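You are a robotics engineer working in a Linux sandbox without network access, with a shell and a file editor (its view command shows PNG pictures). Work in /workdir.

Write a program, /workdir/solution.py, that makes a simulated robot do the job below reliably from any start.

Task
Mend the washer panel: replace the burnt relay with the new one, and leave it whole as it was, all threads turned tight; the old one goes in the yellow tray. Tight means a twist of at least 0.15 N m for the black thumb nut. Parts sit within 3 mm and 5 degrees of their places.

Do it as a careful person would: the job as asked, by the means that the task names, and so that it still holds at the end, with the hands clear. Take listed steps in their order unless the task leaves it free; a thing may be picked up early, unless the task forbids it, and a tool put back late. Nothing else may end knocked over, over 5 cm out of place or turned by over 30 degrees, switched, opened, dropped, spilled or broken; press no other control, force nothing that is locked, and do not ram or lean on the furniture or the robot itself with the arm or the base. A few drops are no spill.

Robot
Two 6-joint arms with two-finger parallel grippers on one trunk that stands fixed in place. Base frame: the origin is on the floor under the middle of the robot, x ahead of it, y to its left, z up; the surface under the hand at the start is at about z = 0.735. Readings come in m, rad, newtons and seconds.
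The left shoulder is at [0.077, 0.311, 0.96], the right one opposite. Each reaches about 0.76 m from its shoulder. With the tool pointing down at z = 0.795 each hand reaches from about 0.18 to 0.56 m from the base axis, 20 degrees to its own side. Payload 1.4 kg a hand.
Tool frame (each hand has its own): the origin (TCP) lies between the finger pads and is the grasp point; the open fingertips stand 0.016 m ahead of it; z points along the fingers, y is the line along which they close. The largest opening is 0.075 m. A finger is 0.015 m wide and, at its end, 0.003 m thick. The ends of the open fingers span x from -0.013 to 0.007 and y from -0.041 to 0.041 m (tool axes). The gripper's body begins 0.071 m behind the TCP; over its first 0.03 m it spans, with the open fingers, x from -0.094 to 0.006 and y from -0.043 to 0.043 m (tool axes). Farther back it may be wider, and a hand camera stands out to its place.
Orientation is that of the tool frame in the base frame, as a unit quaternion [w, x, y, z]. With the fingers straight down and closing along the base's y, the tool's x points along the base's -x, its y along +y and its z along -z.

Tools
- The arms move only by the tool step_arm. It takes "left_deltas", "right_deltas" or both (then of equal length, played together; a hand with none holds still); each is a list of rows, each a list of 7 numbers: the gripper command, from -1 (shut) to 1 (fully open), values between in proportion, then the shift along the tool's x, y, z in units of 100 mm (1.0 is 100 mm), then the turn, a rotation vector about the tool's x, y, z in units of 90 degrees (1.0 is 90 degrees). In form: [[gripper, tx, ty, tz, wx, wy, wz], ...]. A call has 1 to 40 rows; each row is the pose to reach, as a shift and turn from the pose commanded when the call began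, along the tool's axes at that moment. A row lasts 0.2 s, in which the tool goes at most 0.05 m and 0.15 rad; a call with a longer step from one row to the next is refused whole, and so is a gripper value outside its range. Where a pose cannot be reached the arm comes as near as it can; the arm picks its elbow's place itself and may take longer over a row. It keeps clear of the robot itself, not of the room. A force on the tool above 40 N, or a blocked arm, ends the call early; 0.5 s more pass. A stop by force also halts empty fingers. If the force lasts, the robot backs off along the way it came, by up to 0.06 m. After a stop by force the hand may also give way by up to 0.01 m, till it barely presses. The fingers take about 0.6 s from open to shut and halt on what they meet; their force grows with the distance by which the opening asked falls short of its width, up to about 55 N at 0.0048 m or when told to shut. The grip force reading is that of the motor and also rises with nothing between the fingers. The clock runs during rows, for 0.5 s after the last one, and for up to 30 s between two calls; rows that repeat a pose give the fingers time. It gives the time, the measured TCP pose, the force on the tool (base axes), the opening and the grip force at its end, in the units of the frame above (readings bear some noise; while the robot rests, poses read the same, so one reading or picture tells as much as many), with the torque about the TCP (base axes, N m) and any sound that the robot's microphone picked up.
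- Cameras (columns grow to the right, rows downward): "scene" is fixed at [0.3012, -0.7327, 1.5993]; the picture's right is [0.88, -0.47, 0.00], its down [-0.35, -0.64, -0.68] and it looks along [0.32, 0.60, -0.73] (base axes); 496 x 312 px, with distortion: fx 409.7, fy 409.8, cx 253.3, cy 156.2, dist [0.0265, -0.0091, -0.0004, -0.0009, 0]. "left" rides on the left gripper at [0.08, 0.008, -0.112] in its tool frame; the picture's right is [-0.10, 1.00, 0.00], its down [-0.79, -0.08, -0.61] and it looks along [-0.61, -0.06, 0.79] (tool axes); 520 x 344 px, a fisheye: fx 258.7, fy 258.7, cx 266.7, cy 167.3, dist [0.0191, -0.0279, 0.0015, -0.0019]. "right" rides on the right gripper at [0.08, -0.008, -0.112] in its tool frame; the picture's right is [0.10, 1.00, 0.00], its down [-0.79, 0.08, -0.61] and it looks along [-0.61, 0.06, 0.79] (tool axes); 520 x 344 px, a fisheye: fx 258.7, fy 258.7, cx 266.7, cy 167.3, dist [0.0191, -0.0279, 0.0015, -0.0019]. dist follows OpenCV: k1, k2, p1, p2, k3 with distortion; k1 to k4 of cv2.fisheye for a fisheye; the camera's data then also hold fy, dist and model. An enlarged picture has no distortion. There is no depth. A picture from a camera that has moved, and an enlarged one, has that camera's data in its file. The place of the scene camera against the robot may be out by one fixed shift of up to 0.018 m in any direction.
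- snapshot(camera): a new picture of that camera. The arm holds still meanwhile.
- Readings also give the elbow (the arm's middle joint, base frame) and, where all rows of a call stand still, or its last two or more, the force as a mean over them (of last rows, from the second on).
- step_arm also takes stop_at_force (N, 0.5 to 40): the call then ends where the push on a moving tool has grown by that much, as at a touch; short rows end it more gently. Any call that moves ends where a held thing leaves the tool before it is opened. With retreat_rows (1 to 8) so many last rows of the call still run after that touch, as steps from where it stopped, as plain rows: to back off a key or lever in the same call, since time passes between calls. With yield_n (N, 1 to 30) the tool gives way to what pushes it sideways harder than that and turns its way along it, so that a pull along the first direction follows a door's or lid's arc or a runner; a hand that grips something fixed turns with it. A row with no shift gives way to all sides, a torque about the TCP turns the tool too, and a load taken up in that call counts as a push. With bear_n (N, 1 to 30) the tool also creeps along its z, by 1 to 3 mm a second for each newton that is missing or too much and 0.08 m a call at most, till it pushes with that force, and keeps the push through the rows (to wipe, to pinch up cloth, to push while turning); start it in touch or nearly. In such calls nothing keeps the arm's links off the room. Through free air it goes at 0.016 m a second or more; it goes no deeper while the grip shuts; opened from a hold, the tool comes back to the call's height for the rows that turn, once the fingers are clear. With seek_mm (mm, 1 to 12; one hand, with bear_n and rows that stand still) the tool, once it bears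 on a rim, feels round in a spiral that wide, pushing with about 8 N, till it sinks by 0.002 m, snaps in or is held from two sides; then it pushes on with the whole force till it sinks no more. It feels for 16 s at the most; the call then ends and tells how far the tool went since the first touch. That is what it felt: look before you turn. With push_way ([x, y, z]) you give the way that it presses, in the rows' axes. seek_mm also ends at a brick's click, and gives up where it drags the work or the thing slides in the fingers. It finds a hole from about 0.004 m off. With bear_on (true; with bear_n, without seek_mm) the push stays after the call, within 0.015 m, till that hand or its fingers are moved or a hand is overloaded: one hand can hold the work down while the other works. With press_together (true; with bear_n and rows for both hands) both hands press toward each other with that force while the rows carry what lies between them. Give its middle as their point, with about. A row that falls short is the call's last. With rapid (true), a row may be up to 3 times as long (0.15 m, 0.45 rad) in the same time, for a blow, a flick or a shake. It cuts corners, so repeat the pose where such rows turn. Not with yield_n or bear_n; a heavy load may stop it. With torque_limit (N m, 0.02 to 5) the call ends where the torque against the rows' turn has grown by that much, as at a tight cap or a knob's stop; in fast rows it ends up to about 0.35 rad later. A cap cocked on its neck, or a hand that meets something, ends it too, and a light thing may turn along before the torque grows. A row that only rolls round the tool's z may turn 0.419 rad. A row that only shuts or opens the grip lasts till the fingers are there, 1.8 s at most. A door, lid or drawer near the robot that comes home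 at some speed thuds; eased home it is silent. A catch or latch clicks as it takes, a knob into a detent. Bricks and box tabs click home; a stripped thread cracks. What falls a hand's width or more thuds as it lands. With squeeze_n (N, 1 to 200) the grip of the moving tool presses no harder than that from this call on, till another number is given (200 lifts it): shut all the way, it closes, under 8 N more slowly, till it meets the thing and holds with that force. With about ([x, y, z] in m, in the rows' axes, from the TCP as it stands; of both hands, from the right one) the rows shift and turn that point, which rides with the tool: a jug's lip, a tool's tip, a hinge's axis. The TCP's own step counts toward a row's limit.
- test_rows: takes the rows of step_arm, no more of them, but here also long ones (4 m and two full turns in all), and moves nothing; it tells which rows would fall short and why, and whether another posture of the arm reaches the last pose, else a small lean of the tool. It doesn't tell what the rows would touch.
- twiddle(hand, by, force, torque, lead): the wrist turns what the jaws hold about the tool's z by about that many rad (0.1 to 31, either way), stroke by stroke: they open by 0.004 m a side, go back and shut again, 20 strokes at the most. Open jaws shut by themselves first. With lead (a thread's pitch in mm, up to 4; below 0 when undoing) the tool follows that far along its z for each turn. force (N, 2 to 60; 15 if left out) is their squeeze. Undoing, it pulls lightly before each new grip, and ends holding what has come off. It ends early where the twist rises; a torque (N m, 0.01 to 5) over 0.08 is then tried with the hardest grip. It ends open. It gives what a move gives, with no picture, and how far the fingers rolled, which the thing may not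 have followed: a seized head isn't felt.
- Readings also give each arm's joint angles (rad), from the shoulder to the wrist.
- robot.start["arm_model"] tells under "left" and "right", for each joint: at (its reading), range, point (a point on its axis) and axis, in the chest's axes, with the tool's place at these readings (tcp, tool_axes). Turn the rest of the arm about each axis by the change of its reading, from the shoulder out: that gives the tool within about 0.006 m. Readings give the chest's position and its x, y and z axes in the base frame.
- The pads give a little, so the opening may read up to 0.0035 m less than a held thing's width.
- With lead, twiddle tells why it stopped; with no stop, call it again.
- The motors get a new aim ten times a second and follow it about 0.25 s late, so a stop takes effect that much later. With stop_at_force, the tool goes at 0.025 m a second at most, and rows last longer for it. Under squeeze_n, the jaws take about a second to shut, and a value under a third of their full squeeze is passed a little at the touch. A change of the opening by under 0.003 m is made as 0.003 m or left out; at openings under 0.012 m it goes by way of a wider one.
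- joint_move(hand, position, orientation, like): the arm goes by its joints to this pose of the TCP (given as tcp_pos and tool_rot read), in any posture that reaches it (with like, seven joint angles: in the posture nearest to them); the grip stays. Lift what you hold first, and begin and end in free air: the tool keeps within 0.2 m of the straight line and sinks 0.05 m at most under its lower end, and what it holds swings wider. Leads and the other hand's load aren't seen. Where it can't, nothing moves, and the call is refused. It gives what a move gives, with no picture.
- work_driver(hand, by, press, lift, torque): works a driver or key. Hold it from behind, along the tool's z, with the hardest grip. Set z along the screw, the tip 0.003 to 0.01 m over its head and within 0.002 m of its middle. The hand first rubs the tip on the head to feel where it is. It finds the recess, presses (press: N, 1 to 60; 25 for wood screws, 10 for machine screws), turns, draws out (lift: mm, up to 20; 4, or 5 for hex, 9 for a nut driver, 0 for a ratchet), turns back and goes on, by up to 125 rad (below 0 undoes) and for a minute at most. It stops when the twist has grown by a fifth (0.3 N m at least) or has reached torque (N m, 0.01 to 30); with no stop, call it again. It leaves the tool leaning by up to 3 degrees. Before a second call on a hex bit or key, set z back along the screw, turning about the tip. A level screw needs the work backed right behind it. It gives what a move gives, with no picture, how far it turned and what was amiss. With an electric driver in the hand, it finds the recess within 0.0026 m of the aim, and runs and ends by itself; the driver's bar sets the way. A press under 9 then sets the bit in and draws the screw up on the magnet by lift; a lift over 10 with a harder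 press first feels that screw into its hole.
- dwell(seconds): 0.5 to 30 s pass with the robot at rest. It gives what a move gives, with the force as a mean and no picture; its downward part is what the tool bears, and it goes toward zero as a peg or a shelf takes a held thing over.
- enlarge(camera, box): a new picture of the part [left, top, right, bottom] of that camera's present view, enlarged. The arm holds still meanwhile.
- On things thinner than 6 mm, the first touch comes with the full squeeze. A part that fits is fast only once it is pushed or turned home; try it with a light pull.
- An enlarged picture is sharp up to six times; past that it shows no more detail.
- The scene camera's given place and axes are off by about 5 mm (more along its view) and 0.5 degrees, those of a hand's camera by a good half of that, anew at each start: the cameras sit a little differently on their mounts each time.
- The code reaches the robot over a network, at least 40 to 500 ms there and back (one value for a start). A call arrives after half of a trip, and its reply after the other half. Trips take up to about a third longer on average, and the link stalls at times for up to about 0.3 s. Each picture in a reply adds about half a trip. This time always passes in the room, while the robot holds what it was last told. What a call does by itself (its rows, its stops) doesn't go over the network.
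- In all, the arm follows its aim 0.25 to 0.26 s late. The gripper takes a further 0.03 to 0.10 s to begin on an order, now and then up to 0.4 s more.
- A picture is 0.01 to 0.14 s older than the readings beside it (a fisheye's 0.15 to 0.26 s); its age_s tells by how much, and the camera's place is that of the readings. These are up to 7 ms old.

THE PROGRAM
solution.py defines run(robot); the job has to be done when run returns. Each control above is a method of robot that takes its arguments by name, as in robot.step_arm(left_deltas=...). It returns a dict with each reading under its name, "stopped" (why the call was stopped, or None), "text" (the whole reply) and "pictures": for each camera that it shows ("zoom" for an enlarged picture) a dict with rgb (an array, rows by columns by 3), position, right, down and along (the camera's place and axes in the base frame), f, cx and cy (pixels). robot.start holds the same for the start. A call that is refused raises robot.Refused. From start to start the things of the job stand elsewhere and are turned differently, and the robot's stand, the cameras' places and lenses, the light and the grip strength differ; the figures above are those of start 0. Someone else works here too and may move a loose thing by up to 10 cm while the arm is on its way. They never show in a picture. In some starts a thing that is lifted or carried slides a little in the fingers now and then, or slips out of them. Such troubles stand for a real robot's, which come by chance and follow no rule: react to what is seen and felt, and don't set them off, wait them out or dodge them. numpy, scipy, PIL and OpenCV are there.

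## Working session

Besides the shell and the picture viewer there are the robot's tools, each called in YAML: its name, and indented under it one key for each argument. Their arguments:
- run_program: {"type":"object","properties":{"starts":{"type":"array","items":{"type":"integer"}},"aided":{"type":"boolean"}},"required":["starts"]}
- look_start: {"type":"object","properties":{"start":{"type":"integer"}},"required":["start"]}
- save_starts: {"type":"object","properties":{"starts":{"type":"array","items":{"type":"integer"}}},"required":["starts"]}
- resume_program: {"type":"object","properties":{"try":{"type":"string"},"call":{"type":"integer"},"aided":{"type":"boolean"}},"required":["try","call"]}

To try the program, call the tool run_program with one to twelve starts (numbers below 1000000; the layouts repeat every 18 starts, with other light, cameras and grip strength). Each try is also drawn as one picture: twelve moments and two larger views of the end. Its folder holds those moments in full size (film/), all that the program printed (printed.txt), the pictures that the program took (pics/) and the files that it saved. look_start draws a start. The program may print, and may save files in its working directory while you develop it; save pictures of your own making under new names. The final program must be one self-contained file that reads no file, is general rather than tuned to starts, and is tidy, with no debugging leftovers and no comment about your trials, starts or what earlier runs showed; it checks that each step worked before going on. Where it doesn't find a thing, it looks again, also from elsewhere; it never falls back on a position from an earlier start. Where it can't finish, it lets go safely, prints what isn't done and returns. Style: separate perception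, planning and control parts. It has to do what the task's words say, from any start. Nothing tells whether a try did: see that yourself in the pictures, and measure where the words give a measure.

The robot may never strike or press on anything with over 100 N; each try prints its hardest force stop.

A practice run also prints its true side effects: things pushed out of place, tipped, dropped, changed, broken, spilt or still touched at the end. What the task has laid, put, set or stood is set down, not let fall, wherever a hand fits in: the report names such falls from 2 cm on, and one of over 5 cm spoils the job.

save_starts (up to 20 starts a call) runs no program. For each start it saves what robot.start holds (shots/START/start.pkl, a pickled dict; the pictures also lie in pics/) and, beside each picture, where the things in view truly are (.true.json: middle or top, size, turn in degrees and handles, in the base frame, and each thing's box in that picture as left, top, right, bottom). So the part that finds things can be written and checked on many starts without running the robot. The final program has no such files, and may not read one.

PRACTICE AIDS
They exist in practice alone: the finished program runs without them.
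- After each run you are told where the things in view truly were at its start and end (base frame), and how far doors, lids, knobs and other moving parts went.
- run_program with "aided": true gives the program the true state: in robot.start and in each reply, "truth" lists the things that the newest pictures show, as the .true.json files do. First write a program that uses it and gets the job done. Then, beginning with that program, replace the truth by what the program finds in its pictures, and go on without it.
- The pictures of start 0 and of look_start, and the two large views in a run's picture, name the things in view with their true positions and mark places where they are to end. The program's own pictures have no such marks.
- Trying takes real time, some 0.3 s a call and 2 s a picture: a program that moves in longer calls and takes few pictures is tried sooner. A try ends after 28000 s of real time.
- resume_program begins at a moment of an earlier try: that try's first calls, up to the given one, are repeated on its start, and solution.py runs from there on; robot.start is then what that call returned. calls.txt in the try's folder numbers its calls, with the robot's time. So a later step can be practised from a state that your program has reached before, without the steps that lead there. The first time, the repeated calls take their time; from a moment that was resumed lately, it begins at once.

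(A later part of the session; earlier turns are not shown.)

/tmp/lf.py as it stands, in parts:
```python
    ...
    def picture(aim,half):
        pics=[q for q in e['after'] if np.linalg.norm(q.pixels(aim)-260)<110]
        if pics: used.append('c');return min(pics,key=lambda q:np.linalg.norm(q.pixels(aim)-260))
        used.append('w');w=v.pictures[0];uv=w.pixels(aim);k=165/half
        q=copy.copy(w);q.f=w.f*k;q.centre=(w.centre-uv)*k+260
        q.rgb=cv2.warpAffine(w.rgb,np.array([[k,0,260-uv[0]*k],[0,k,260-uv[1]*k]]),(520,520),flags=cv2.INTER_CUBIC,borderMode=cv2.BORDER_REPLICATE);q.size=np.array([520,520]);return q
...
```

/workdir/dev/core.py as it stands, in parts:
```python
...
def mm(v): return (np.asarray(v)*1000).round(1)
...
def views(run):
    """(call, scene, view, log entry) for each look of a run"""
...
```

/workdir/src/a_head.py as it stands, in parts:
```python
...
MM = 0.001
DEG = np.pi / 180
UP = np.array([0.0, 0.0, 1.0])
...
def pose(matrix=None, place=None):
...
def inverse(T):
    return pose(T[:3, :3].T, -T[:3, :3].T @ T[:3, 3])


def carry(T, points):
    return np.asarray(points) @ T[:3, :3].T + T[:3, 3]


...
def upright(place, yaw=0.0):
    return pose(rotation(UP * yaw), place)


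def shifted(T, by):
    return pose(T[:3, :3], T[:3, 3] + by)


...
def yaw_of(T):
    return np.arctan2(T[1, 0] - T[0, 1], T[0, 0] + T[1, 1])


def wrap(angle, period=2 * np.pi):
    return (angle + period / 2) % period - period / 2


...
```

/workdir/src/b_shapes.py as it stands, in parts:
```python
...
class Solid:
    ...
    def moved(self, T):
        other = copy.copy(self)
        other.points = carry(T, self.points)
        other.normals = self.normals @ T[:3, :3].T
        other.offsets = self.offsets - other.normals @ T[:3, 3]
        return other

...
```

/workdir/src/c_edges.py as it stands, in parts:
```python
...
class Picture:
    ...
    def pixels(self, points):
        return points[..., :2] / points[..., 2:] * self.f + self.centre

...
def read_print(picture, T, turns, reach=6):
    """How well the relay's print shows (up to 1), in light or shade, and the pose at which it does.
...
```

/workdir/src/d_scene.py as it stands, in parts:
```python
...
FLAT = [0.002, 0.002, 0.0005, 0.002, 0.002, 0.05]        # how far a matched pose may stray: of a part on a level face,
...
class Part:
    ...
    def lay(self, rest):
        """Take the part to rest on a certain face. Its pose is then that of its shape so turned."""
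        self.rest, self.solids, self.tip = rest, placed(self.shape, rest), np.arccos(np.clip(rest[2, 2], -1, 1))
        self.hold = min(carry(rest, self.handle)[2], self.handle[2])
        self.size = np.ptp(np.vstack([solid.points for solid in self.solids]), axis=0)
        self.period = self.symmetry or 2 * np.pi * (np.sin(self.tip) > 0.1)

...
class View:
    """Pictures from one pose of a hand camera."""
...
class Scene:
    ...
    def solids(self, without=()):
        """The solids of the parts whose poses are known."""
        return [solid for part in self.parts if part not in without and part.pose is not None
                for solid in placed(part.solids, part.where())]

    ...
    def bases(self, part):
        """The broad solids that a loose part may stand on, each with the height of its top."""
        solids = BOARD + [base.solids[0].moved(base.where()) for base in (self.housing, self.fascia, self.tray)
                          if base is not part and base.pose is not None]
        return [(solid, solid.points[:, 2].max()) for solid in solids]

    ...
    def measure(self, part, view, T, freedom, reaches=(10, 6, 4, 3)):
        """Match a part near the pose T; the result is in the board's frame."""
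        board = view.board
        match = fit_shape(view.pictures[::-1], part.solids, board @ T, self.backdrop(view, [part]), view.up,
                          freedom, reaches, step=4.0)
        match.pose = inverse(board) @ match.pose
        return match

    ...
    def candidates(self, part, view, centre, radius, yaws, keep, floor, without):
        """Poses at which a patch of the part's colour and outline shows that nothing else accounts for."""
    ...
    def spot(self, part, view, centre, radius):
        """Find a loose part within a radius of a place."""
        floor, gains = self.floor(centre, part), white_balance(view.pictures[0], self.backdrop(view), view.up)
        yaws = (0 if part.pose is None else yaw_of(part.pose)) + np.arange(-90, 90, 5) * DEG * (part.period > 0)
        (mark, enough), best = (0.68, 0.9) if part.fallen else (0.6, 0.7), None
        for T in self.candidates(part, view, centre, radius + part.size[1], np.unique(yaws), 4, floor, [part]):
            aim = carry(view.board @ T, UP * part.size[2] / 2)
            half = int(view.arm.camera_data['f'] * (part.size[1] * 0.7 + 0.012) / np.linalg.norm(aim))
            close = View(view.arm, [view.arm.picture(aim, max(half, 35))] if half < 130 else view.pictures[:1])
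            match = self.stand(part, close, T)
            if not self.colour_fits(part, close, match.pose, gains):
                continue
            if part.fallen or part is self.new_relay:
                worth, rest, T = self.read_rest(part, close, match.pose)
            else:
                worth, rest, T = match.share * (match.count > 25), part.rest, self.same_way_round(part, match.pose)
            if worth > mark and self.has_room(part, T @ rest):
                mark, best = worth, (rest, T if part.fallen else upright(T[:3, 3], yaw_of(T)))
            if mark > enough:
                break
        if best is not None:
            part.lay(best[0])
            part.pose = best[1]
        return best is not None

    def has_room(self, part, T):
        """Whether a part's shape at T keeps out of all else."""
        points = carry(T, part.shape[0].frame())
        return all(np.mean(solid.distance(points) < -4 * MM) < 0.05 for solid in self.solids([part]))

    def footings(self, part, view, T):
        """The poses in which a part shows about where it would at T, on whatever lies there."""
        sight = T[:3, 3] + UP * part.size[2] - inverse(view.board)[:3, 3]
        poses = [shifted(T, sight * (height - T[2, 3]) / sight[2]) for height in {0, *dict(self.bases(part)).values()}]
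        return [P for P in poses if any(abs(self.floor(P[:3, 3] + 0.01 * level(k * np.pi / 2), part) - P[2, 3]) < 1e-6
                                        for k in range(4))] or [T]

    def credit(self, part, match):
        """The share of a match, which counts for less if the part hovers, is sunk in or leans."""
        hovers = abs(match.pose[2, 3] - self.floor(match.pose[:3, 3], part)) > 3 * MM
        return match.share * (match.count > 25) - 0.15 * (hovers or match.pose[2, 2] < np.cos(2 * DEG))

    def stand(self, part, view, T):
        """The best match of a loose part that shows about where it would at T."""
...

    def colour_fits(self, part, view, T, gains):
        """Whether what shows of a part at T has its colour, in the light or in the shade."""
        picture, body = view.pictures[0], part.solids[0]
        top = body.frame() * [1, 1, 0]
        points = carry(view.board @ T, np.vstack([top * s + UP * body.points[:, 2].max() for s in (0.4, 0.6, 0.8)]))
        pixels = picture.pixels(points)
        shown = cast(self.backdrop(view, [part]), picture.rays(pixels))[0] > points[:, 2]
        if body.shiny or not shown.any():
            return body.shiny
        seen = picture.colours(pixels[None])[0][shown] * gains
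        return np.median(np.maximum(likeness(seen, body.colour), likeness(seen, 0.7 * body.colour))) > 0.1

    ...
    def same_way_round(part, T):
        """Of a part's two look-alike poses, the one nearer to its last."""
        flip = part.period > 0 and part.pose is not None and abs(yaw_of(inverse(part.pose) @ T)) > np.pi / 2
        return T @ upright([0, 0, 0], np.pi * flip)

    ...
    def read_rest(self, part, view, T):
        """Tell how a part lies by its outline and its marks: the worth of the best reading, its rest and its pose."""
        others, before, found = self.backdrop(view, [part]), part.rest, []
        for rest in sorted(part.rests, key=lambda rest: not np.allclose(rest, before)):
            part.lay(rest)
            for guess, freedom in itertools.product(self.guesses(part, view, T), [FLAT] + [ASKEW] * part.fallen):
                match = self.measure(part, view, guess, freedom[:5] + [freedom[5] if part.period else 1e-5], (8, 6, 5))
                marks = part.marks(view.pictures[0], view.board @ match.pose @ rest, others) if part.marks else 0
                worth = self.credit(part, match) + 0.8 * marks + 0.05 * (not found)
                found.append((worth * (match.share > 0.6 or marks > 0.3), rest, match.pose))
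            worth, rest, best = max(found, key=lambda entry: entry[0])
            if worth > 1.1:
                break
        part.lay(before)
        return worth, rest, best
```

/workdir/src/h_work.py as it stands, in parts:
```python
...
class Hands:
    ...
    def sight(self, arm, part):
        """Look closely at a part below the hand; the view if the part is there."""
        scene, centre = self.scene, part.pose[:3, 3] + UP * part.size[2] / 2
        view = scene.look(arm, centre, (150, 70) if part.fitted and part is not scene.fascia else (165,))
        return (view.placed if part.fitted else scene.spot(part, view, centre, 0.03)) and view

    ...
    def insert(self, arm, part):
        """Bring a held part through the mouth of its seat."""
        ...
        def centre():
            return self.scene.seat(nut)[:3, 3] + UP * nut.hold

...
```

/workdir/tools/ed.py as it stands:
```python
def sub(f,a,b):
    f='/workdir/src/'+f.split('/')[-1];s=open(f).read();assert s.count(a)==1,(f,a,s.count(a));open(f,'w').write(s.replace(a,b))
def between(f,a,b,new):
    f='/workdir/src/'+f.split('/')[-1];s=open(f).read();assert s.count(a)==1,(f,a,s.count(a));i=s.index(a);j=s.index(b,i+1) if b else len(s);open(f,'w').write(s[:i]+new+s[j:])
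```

View /tmp/m.png

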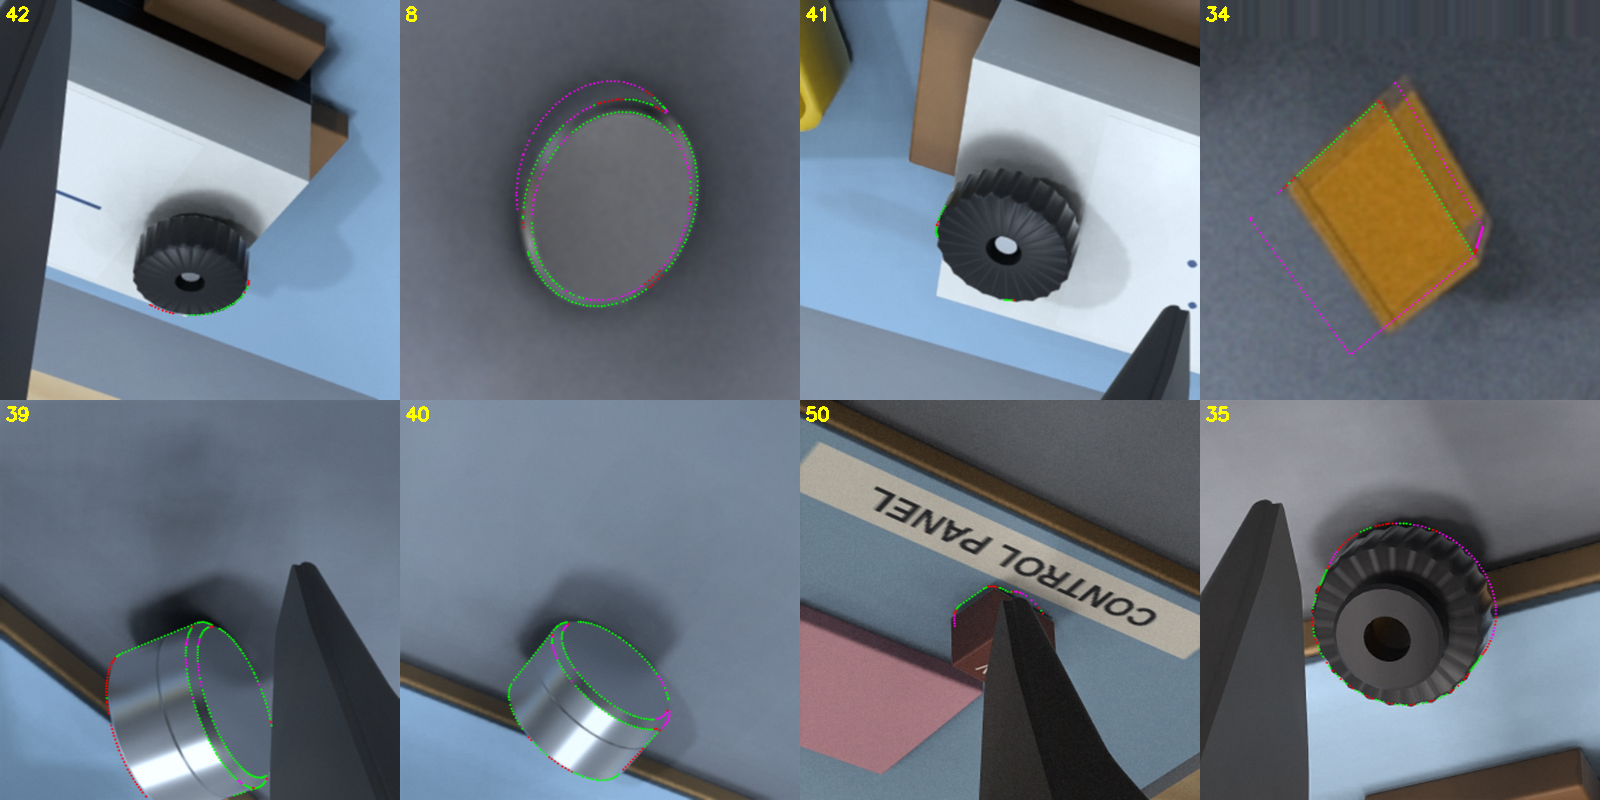

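```bash
cd /workdir; cat > /tmp/cnt.py <<'E'
import sys;sys.path.insert(0,'/workdir/dev')
from core import *
import re
for run in sys.argv[1:]:
    want=[]
    for l in open(f'/workdir/runs/{run}/dev.txt'):
        m=re.match(r'  \[(\d+)\] look',l)
        if m: n=int(m[1])
        m=re.match(r'     spot ([a-z ]+) (True|False) (\(array\(\[(.*?)\]\), (-?\d+))?',l)
        if m and m[2]=='True': want.append((n,m[1],np.array(eval(m[4]))*MM,int(m[5])))
    V=views(run);out=[]
    for n,name,P,yaw in want:
        sc,v,e=V[n];part=[p for p in sc.parts if p.name==name][0];T=upright(P,yaw*DEG)
        close=View(v.arm,(e['after'] or v.pictures)[-1:]);m=sc.measure(part,close,T,FLAT,(8,6,5))
        out.append(f'{name}:{m.count}/{m.share:.2f}{"" if sc.has_room(part,T@part.rest) else " NOROOM"}')
    print(run,*out,flush=True);del V
E
python3 /tmp/cnt.py 038_start111 038_start112 038_start113 038_start118 038_start121 039_start11 039_start47 042_start205
```

```text
038_start111 tray:383/0.84 new relay:127/0.88 burnt relay:189/0.99 tray:277/0.76 burnt relay:231/0.94 new relay:127/0.95 new relay:232/0.96 hood:354/1.00 fascia:306/1.00 left nut:133/0.73 right nut:170/0.84 knob:450/0.95
038_start112 tray:417/0.93 new relay:104/0.73 burnt relay:213/0.84 tray:315/0.84 burnt relay:212/0.83 new relay:193/0.88 hood:357/0.99 fascia:303/1.00 left nut:0/0.00 right nut:160/0.80 knob:348/0.83
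038_start113 tray:437/0.95 new relay:115/0.78 burnt relay:174/0.99 tray:401/0.97 burnt relay:244/0.98 new relay:193/0.79 hood:330/0.96 fascia:318/1.00 left nut:76/0.63 right nut:0/0.00 right nut:154/0.76 knob:404/0.92
038_start118 tray:400/0.95 new relay:132/0.82 burnt relay:164/0.99 tray:227/0.97 burnt relay:224/0.86 new relay:211/0.86 new relay:231/0.96 hood:355/1.00 fascia:300/1.00 left nut:0/0.00 right nut:154/0.85 knob:403/0.95
038_start121 tray:367/0.95 new relay:119/0.93 burnt relay:178/0.99 tray:394/0.93 burnt relay:236/0.95 new relay:215/1.00 hood:345/1.00 fascia:315/1.00 left nut:144/0.73 right nut:141/0.73 knob:424/0.92
039_start11 tray:426/0.95 new relay:98/0.74 new relay:82/0.65 new relay:84/0.56 new relay:229/0.97 new relay:109/0.80
039_start47 tray:404/0.90 new relay:83/0.59 new relay:134/0.75 new relay:85/0.54 new relay:229/0.98 new relay:127/0.80
042_start205 tray:433/0.94 new relay:121/0.76 knob:454/0.96 burnt relay:178/1.00 tray:341/0.96 burnt relay:244/0.99 new relay:233/0.94 new relay:84/0.71 new relay:240/0.99 new relay:173/0.97 new relay:230/0.95 hood:347/1.00 hood:324/0.98 hood:346/0.99 hood:356/1.00 hood:353/0.99
```

```bash
cd /workdir; cat > /tmp/e4.py <<'E'
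import sys;sys.path.insert(0,'/workdir/tools')
from ed import *
between('d_scene.py',"        (mark, enough), best =","    def has_room(",'''        mark, best = 0.65, None
        for T in self.candidates(part, view, centre, radius + part.size[1], np.unique(yaws), 4, floor, [part]):
            aim = carry(view.board @ T, UP * part.size[2] / 2)
            half = int(view.arm.camera_data['f'] * (part.size[1] * 0.7 + 0.012) / np.linalg.norm(aim))
            close = View(view.arm, [view.arm.picture(aim, max(half, 35))] if half < 130 else view.pictures[:1])
            worth, rest, T = self.read_rest(part, close, T)
            if worth > mark and self.colour_fits(part, close, T, rest, gains) and self.has_room(part, T @ rest):
                mark, best = worth, (rest, T if part.fallen else upright(T[:3, 3], yaw_of(T)))
            if mark > 0.78:
                break
        if best is not None:
            part.lay(best[0])
            part.pose = best[1]
        return best is not None

''')
sub('d_scene.py','''        """The share of a match, which counts for less if the part hovers, is sunk in or leans."""''','''        """The share of a match. It counts for less if little shows, or if the part hovers, is sunk in or leans."""''')
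sub('d_scene.py',"return match.share * (match.count > 25) - 0.15 * (hovers","return match.share * min(1, match.count / 65) - 0.15 * (hovers")
sub('d_scene.py',"    def colour_fits(self, part, view, T, gains):","    def colour_fits(self, part, view, T, rest, gains):")
sub('d_scene.py',"        picture, body = view.pictures[0], part.solids[0]\n","        picture, body = view.pictures[0], part.shape[0].moved(rest)\n")
sub('d_scene.py',"        for rest in sorted(part.rests, key=lambda rest: not np.allclose(rest, before)):\n","        rests = sorted(part.rests, key=lambda rest: not np.allclose(rest, before))\n        for rest in rests if part.fallen or part is self.new_relay else rests[:1]:\n")
E
python3 /tmp/e4.py; sed -n '/def spot/,$p' src/d_scene.py
```

```text
    def spot(self, part, view, centre, radius):
        """Find a loose part within a radius of a place."""
        floor, gains = self.floor(centre, part), white_balance(view.pictures[0], self.backdrop(view), view.up)
        yaws = (0 if part.pose is None else yaw_of(part.pose)) + np.arange(-90, 90, 5) * DEG * (part.period > 0)
        mark, best = 0.65, None
        for T in self.candidates(part, view, centre, radius + part.size[1], np.unique(yaws), 4, floor, [part]):
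            aim = carry(view.board @ T, UP * part.size[2] / 2)
            half = int(view.arm.camera_data['f'] * (part.size[1] * 0.7 + 0.012) / np.linalg.norm(aim))
            close = View(view.arm, [view.arm.picture(aim, max(half, 35))] if half < 130 else view.pictures[:1])
            worth, rest, T = self.read_rest(part, close, T)
            if worth > mark and self.colour_fits(part, close, T, rest, gains) and self.has_room(part, T @ rest):
                mark, best = worth, (rest, T if part.fallen else upright(T[:3, 3], yaw_of(T)))
            if mark > 0.78:
                break
        if best is not None:
            part.lay(best[0])
            part.pose = best[1]
        return best is not None

    def has_room(self, part, T):
        """Whether a part's shape at T keeps out of all else."""
        points = carry(T, part.shape[0].frame())
        return all(np.mean(solid.distance(points) < -4 * MM) < 0.05 for solid in self.solids([part]))

    def footings(self, part, view, T):
        """The poses in which a part shows about where it would at T, on whatever lies there."""
        sight = T[:3, 3] + UP * part.size[2] - inverse(view.board)[:3, 3]
        poses = [shifted(T, sight * (height - T[2, 3]) / sight[2]) for height in {0, *dict(self.bases(part)).values()}]
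        return [P for P in poses if any(abs(self.floor(P[:3, 3] + 0.01 * level(k * np.pi / 2), part) - P[2, 3]) < 1e-6
                                        for k in range(4))] or [T]

    def credit(self, part, match):
        """The share of a match. It counts for less if little shows, or if the part hovers, is sunk in or leans."""
        hovers = abs(match.pose[2, 3] - self.floor(match.pose[:3, 3], part)) > 3 * MM
        return match.share * min(1, match.count / 65) - 0.15 * (hovers or match.pose[2, 2] < np.cos(2 * DEG))

    def stand(self, part, view, T):
        """The best match of a loose part that shows about where it would at T."""
        picture, board, others = view.pictures[0], view.board, self.backdrop(view, [part])
        distance = np.linalg.norm(carry(board @ T, UP * part.size[2]))
        blur, small = max(2.5, MM * picture.f / distance), part.size[1] < FULL_OPENING
        across, along = (np.arange(-count, count + 1) * 1.5 * MM for count in ((9, 9) if small else (16, 45)))
        turns = np.arange(-part.period / 2, part.period / 2, 15 * DEG) if part.period and small else [0]
        matches = []
        for start in board @ self.footings(part, view, T):
            guesses = sweep(picture, part.solids, [start @ upright([0, 0, 0], turn) for turn in turns], others, view.up,
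                            start, [across, along, 0, 0, 0, np.array([0, -5, 5]) * DEG if part.period else 0],
                            keep=3, step=2 * blur, blur=blur)
            freedom = [0.004, 0.004, 0.0005, 0.002, 0.002, 0.1 if part.period else 1e-5]
            matches += [self.measure(part, view, inverse(board) @ guess, freedom, (14, 9, 6, 5)) for guess in guesses]
        return max(matches, key=lambda match: self.credit(part, match))

    def colour_fits(self, part, view, T, rest, gains):
        """Whether what shows of a part at T has its colour, in the light or in the shade."""
        picture, body = view.pictures[0], part.shape[0].moved(rest)
        top = body.frame() * [1, 1, 0]
        points = carry(view.board @ T, np.vstack([top * s + UP * body.points[:, 2].max() for s in (0.4, 0.6, 0.8)]))
        pixels = picture.pixels(points)
        shown = cast(self.backdrop(view, [part]), picture.rays(pixels))[0] > points[:, 2]
        if body.shiny or not shown.any():
            return body.shiny
        seen = picture.colours(pixels[None])[0][shown] * gains
        return np.median(np.maximum(likeness(seen, body.colour), likeness(seen, 0.7 * body.colour))) > 0.1

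    @staticmethod
    def same_way_round(part, T):
        """Of a part's two look-alike poses, the one nearer to its last."""
        flip = part.period > 0 and part.pose is not None and abs(yaw_of(inverse(part.pose) @ T)) > np.pi / 2
        return T @ upright([0, 0, 0], np.pi * flip)

    def guesses(self, part, view, T):
        """The poses that a part which shows about T may have in its present rest."""
        if part is self.new_relay and part.standing:
            legible, printed = read_print(view.pictures[0], view.board @ T, np.arange(0, 360, 6) * DEG, 70)
            if legible > 0.65:
                return self.footings(part, view, inverse(view.board) @ printed)
        guess = self.same_way_round(part, self.stand(part, view, T).pose)
        turns = np.arange(4) * np.pi / 2 if part.period and part.size[1] < FULL_OPENING else [0]
        return [guess @ upright([0, 0, 0], turn) for turn in turns]

    def read_rest(self, part, view, T):
        """Tell how a part lies by its outline and its marks: the worth of the best reading, its rest and its pose."""
        others, before, found = self.backdrop(view, [part]), part.rest, []
        rests = sorted(part.rests, key=lambda rest: not np.allclose(rest, before))
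        for rest in rests if part.fallen or part is self.new_relay else rests[:1]:
            part.lay(rest)
            for guess, freedom in itertools.product(self.guesses(part, view, T), [FLAT] + [ASKEW] * part.fallen):
                match = self.measure(part, view, guess, freedom[:5] + [freedom[5] if part.period else 1e-5], (8, 6, 5))
                marks = part.marks(view.pictures[0], view.board @ match.pose @ rest, others) if part.marks else 0
                worth = self.credit(part, match) + 0.8 * marks + 0.05 * (not found)
                found.append((worth * (match.share > 0.6 or marks > 0.3), rest, match.pose))
            worth, rest, best = max(found, key=lambda entry: entry[0])
            if worth > 1.1:
                break
        part.lay(before)
        return worth, rest, best
```

```bash
cd /workdir; cat > /tmp/e5.py <<'E'
import sys;sys.path.insert(0,'/workdir/tools')
from ed import *
between('d_scene.py',"        if part is self.new_relay and part.standing:","        turns = np.arange(4)",'''        guess = self.same_way_round(part, self.stand(part, view, T).pose)
        if part is self.new_relay and part.standing:
            legible, printed = read_print(view.pictures[0], view.board @ guess, np.arange(0, 360, 6) * DEG, 70)
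            if legible > 0.65:
                return self.footings(part, view, inverse(view.board) @ printed)
''')
sub('d_scene.py',"""        poses = [shifted(T, sight * (height - T[2, 3]) / sight[2]) for height in {0, *dict(self.bases(part)).values()}]
""","""        heights = {0.0} | {top for _, top in self.bases(part)}
        poses = [shifted(T, sight * (height - T[2, 3]) / sight[2]) for height in heights]
""")
E
python3 /tmp/e5.py; cat > /tmp/reg.py <<'E'
"""replay every spot of some runs with the present source"""
import sys;sys.path.insert(0,'/workdir/dev')
from core import *
import re
LOG=[];_rr=Scene.read_rest
def rr(s,p,v,T):
    r=_rr(s,p,v,T);LOG.append(r[0]);return r
Scene.read_rest=rr
def fake(v,e,used):
    def picture(aim,half):
        pics=[q for q in e['after'] if np.linalg.norm(q.pixels(aim)-260)<110]
        if pics: used.append('c');return min(pics,key=lambda q:np.linalg.norm(q.pixels(aim)-260))
        used.append('w');w=v.pictures[0];uv=w.pixels(aim);k=165/half
        q=copy.copy(w);q.f=w.f*k;q.centre=(w.centre-uv)*k+260
        q.rgb=cv2.warpAffine(w.rgb,np.array([[k,0,260-uv[0]*k],[0,k,260-uv[1]*k]]),(520,520),flags=cv2.INTER_CUBIC,borderMode=cv2.BORDER_REPLICATE);q.size=np.array([520,520]);return q
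    v.arm.picture=picture;v.arm.camera_data=dict(f=258.7)
for run in sys.argv[1:]:
    want=[]
    for l in open(f'/workdir/runs/{run}/dev.txt'):
        m=re.match(r'  \[(\d+)\] look',l)
        if m: n=int(m[1])
        m=re.match(r'     spot ([a-z ]+) (True|False) (\(array\(\[(.*?)\]\), (-?\d+))?',l)
        if m: want.append((n,m[1],np.array(eval(m[4]))*MM if m[2]=='True' else None,m[5],'LYING' in l))
    V=views(run);out=[]
    for n,name,P,yaw,lying in want:
        sc,v,e=V[n];part=[p for p in sc.parts if p.name==name][0];used=[];fake(v,e,used);LOG.clear();centre=e['scene']['aim']
        so=sys.stdout;sys.stdout=open('/dev/null','w');ok=sc.spot(part,v,centre,0.13 if abs(centre[2]-.01)<1e-6 else 0.03);sys.stdout=so
        tag=''
        if ok!=(P is not None): tag=f' <<<NOW {ok} n={n}'
        elif ok and (np.linalg.norm(part.pose[:3,3]-P)>1.5*MM or lying==part.standing or (part.period and abs(wrap(yaw_of(part.pose)-int(yaw)*DEG,np.pi))>2.5*DEG)): tag=f' <<<DIFF n={n} {mm(part.pose[:3,3]-P)} {yaw_of(part.pose)/DEG:.0f} vs {yaw} {part.standing}'
        out.append(f'{name.split()[-1] if "burnt" not in name else "old"}:{max(LOG+[0]):.2f}{"".join(used[1:])}{tag}')
    print(run,*out,flush=True);del V
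E
cd runs; A=$(ls -d 038_* 039_* 041_*); cd ..; (OMP_NUM_THREADS=1 python3 /tmp/reg.py $(echo $A | tr ' ' '\n' | sed -n '1~2p') > /tmp/a0.txt 2>&1 & OMP_NUM_THREADS=1 python3 /tmp/reg.py $(echo $A | tr ' ' '\n' | sed -n '2~2p') > /tmp/a1.txt 2>&1; wait); sort /tmp/a0.txt /tmp/a1.txt
```

```text
038_start108 tray:1.01 relay:1.19 old:1.03 tray:0.87 old:0.88 relay:1.40 relay:1.43 hood:1.03 fascia:1.05 nut:1.16 nut:1.21 knob:0.98
038_start109 tray:1.02 relay:1.39 old:1.04 tray:0.85 old:0.71cc relay:1.30 hood:1.03 fascia:1.05 nut:0.00ccc nut:1.05 <<<NOW True n=364 nut:0.14ccc nut:1.07 nut:1.17 nut:1.28 knob:0.90
038_start110 tray:0.94 relay:1.22 old:1.04 tray:0.92 old:1.04 <<<DIFF n=233 [-1.2  0.   1.3] -0 vs 0 True relay:1.45 <<<DIFF n=238 [-0.4  1.4  1.5] -158 vs -158 True relay:1.39 hood:1.04 hood:1.04 fascia:1.05 nut:1.19 nut:1.18 knob:0.98
038_start111 tray:0.89 relay:1.32 old:1.04 tray:0.83 old:0.99 relay:1.42 relay:1.42 hood:1.04 fascia:1.05 nut:1.19 nut:1.31 <<<DIFF n=438 [-1.  -0.2  1.2] 0 vs 0 True knob:1.00
038_start112 tray:0.98 relay:1.13 old:0.89 tray:0.89 old:0.73www <<<DIFF n=242 [ 0.2 -2.3  2.3] 0 vs 1 True relay:1.34 hood:1.03 fascia:1.05 nut:1.10 nut:1.25 knob:0.87
038_start113 tray:0.99 relay:1.21 old:1.04 tray:1.02 old:0.88 <<<DIFF n=257 [-1.9  0.1  1.9] -0 vs 0 True relay:1.25 hood:0.99 fascia:1.05 nut:1.17 nut:0.00ccw nut:1.09 <<<NOW True n=484 nut:1.12 nut:1.22 knob:0.94
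038_start114 tray:1.00 relay:1.38 old:1.03 tray:1.01 old:0.86 <<<DIFF n=235 [-1.2 -0.   1.3] 0 vs 0 True relay:1.39 hood:1.03 fascia:1.05 nut:1.09 nut:1.24 knob:0.98
038_start115 tray:0.99 relay:1.13 old:1.04 tray:1.02 old:0.88 <<<DIFF n=227 [-2.   0.1  2.1] 0 vs 0 True relay:1.45 relay:1.16 relay:1.36 hood:1.03 fascia:1.05 nut:1.09 <<<NOW True n=363 nut:1.21 nut:1.11 nut:1.32 knob:1.00
038_start118 tray:1.00 relay:1.26 old:1.04 tray:1.02 old:0.76cww relay:1.30 relay:1.44 hood:1.03 fascia:1.05 nut:1.13 nut:1.29 knob:0.99c
038_start119 tray:1.01 relay:0.86 <<<NOW True n=18 relay:1.39 <<<DIFF n=25 [0.5 0.  0.6] 163 vs -16 False old:1.04 tray:0.97 old:1.05 relay:1.39 <<<DIFF n=258 [-0.2  0.1  1.9] 163 vs 162 False relay:1.40 <<<NOW True n=262 relay:1.26 <<<NOW True n=269 relay:1.37 <<<DIFF n=276 [ 1.4 -0.1  0.1] 161 vs 163 False relay:1.40 <<<NOW True n=280 relay:1.26 <<<DIFF n=287 [ 0.9 -0.1  0.3] 163 vs -16 False relay:1.39 <<<DIFF n=294 [ 0.1 -0.   1.5] 163 vs 162 False relay:1.40 <<<DIFF n=298 [0.9 1.  0. ] 163 vs 162 False relay:1.22 <<<DIFF n=315 [-0.2 -0.   1.9] 0 vs -180 False relay:1.10 <<<NOW True n=319 relay:1.26 <<<DIFF n=326 [ 1.  -0.2  0.1] -0 vs -1 False relay:1.33 <<<DIFF n=331 [ 0.7 -0.   1. ] 0 vs -180 False relay:1.05 <<<NOW True n=335 relay:1.26 <<<NOW True n=342 relay:1.26 <<<DIFF n=349 [ 1.8 -0.3 -0.1] -0 vs 179 False relay:1.04 <<<NOW True n=353 relay:1.27 <<<DIFF n=360 [ 0.9 -0.3  0.2] -0 vs -2 False relay:1.32 <<<DIFF n=367 [ 0.9 -0.1  0.8] 0 vs -180 False relay:1.05 <<<NOW True n=371 relay:1.24 <<<DIFF n=378 [ 1.  -0.2  0.2] 0 vs -1 False relay:1.19 <<<DIFF n=386 [-0.2 -0.   1.9] 0 vs -180 False relay:1.10 <<<NOW True n=390 relay:1.27 <<<DIFF n=397 [ 0.9 -0.3  0.1] -0 vs -2 False relay:1.31 <<<DIFF n=402 [ 0.8 -0.   0.9] 0 vs -180 False relay:1.07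 <<<NOW True n=406 relay:1.26 <<<DIFF n=413 [ 0.9 -0.3  0.1] -0 vs -2 False relay:1.27 <<<DIFF n=418 [0.8 0.  0.9] 0 vs -180 False relay:1.06 <<<NOW True n=422 relay:1.26 <<<DIFF n=429 [ 1.  -0.2  0.2] -0 vs -1 False relay:1.26 <<<DIFF n=434 [ 0.9 -0.   0.9] 0 vs -180 False relay:1.08 <<<NOW True n=442 relay:1.27 <<<DIFF n=449 [ 1.  -0.2  0.2] 0 vs -1 False relay:1.35 <<<DIFF n=454 [ 1.  -0.   0.8] 0 vs -180 False relay:1.07 <<<NOW True n=458 relay:1.25 <<<DIFF n=465 [ 1.1 -0.2  0.1] -0 vs -1 False relay:1.27 <<<DIFF n=472 [ 0.9 -0.   0.8] 0 vs -180 False relay:1.06 <<<NOW True n=476 relay:1.24 <<<NOW True n=483 relay:1.23 <<<DIFF n=490 [ 1.9 -0.4 -0.1] -0 vs 180 False relay:1.08 <<<NOW True n=494 relay:1.27 <<<DIFF n=501 [ 0.9 -0.3  0.2] 0 vs -1 False relay:1.30 <<<DIFF n=509 [ 0.1 -0.1  1.6] 0 vs -180 False relay:1.07 <<<NOW True n=513 relay:1.26 <<<DIFF n=520 [ 0.9 -0.2  0.1] -0 vs -1 False relay:1.26 <<<DIFF n=525 [ 0.8 -0.   0.9] 0 vs -180 False relay:1.07 <<<NOW True n=529 relay:1.26 <<<DIFF n=536 [ 0.9 -0.3  0.1] -0 vs -2 False relay:1.25 <<<DIFF n=541 [0.8 0.  0.9] 0 vs -180 False relay:1.07 <<<NOW True n=545 relay:1.25 <<<NOW True n=552 relay:1.24 <<<DIFF n=559 [ 2.  -0.4 -0.2] -0 vs 180 False relay:0.89 <<<NOW True n=563 relay:1.26 <<<DIFF n=570 [ 1.  -0.2  0.1] -0 vs -1 False
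038_start121 tray:1.00 relay:1.37 old:1.04 tray:0.98 old:0.84 relay:1.45 hood:1.03 fascia:1.05 nut:1.19 nut:1.19 knob:0.95
038_start122 tray:0.95 relay:1.38 old:1.05 tray:0.85 old:1.05 relay:1.40 hood:1.03 fascia:1.05 nut:1.15 nut:1.26 knob:1.00
039_start11 tray:1.01 relay:-0.00cwc relay:1.38 <<<DIFF n=25 [ 0.  0. -0.] 162 vs 162 False relay:1.37 <<<DIFF n=29 [-0. -0. -0.] 163 vs 163 False relay:1.21 <<<DIFF n=42 [-0.1  0.   0.1] 90 vs 90 False relay:1.37 <<<DIFF n=48 [0.2 2.1 0.8] 90 vs 91 False relay:0.90 <<<NOW True n=61 relay:1.25
039_start17 tray:1.00 relay:1.19 <<<DIFF n=18 [ 0.3 -0.3 -0.1] 107 vs 107 False relay:1.40 <<<DIFF n=22 [ 0. -0. -0.] 108 vs 108 False relay:1.17
039_start47 tray:0.95 relay:0.85 <<<NOW True n=18 relay:1.40 <<<DIFF n=25 [-0.  0. -0.] 163 vs 163 False relay:1.36 <<<DIFF n=29 [-0.  -0.   0.1] 163 vs 163 False relay:1.04 <<<DIFF n=43 [ 0.  0. -0.] 91 vs 91 False relay:1.40 <<<DIFF n=48 [-0.  0.  0.] 91 vs 91 False relay:1.25
039_start53 tray:0.99 relay:-0.00www <<<NOW False n=18 relay:1.37 <<<DIFF n=22 [-0.  0. -0.] 108 vs 108 False relay:0.53ccc relay:1.06
041_start134 tray:1.03 relay:1.27 relay:1.17 <<<DIFF n=22 [ 1.3 -1.3 -2. ] -35 vs 145 True relay:1.34 relay:1.16 <<<DIFF n=30 [ 1.8 -1.9 -2.8] -35 vs 145 True relay:1.33 relay:1.40 <<<DIFF n=38 [ 0.8 -0.8 -1.2] -35 vs 145 True relay:1.32
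041_start138 tray:1.01 relay:1.05 relay:1.39 <<<DIFF n=22 [-1.1  3.   0.4] 165 vs 74 True relay:1.42 relay:1.42
```

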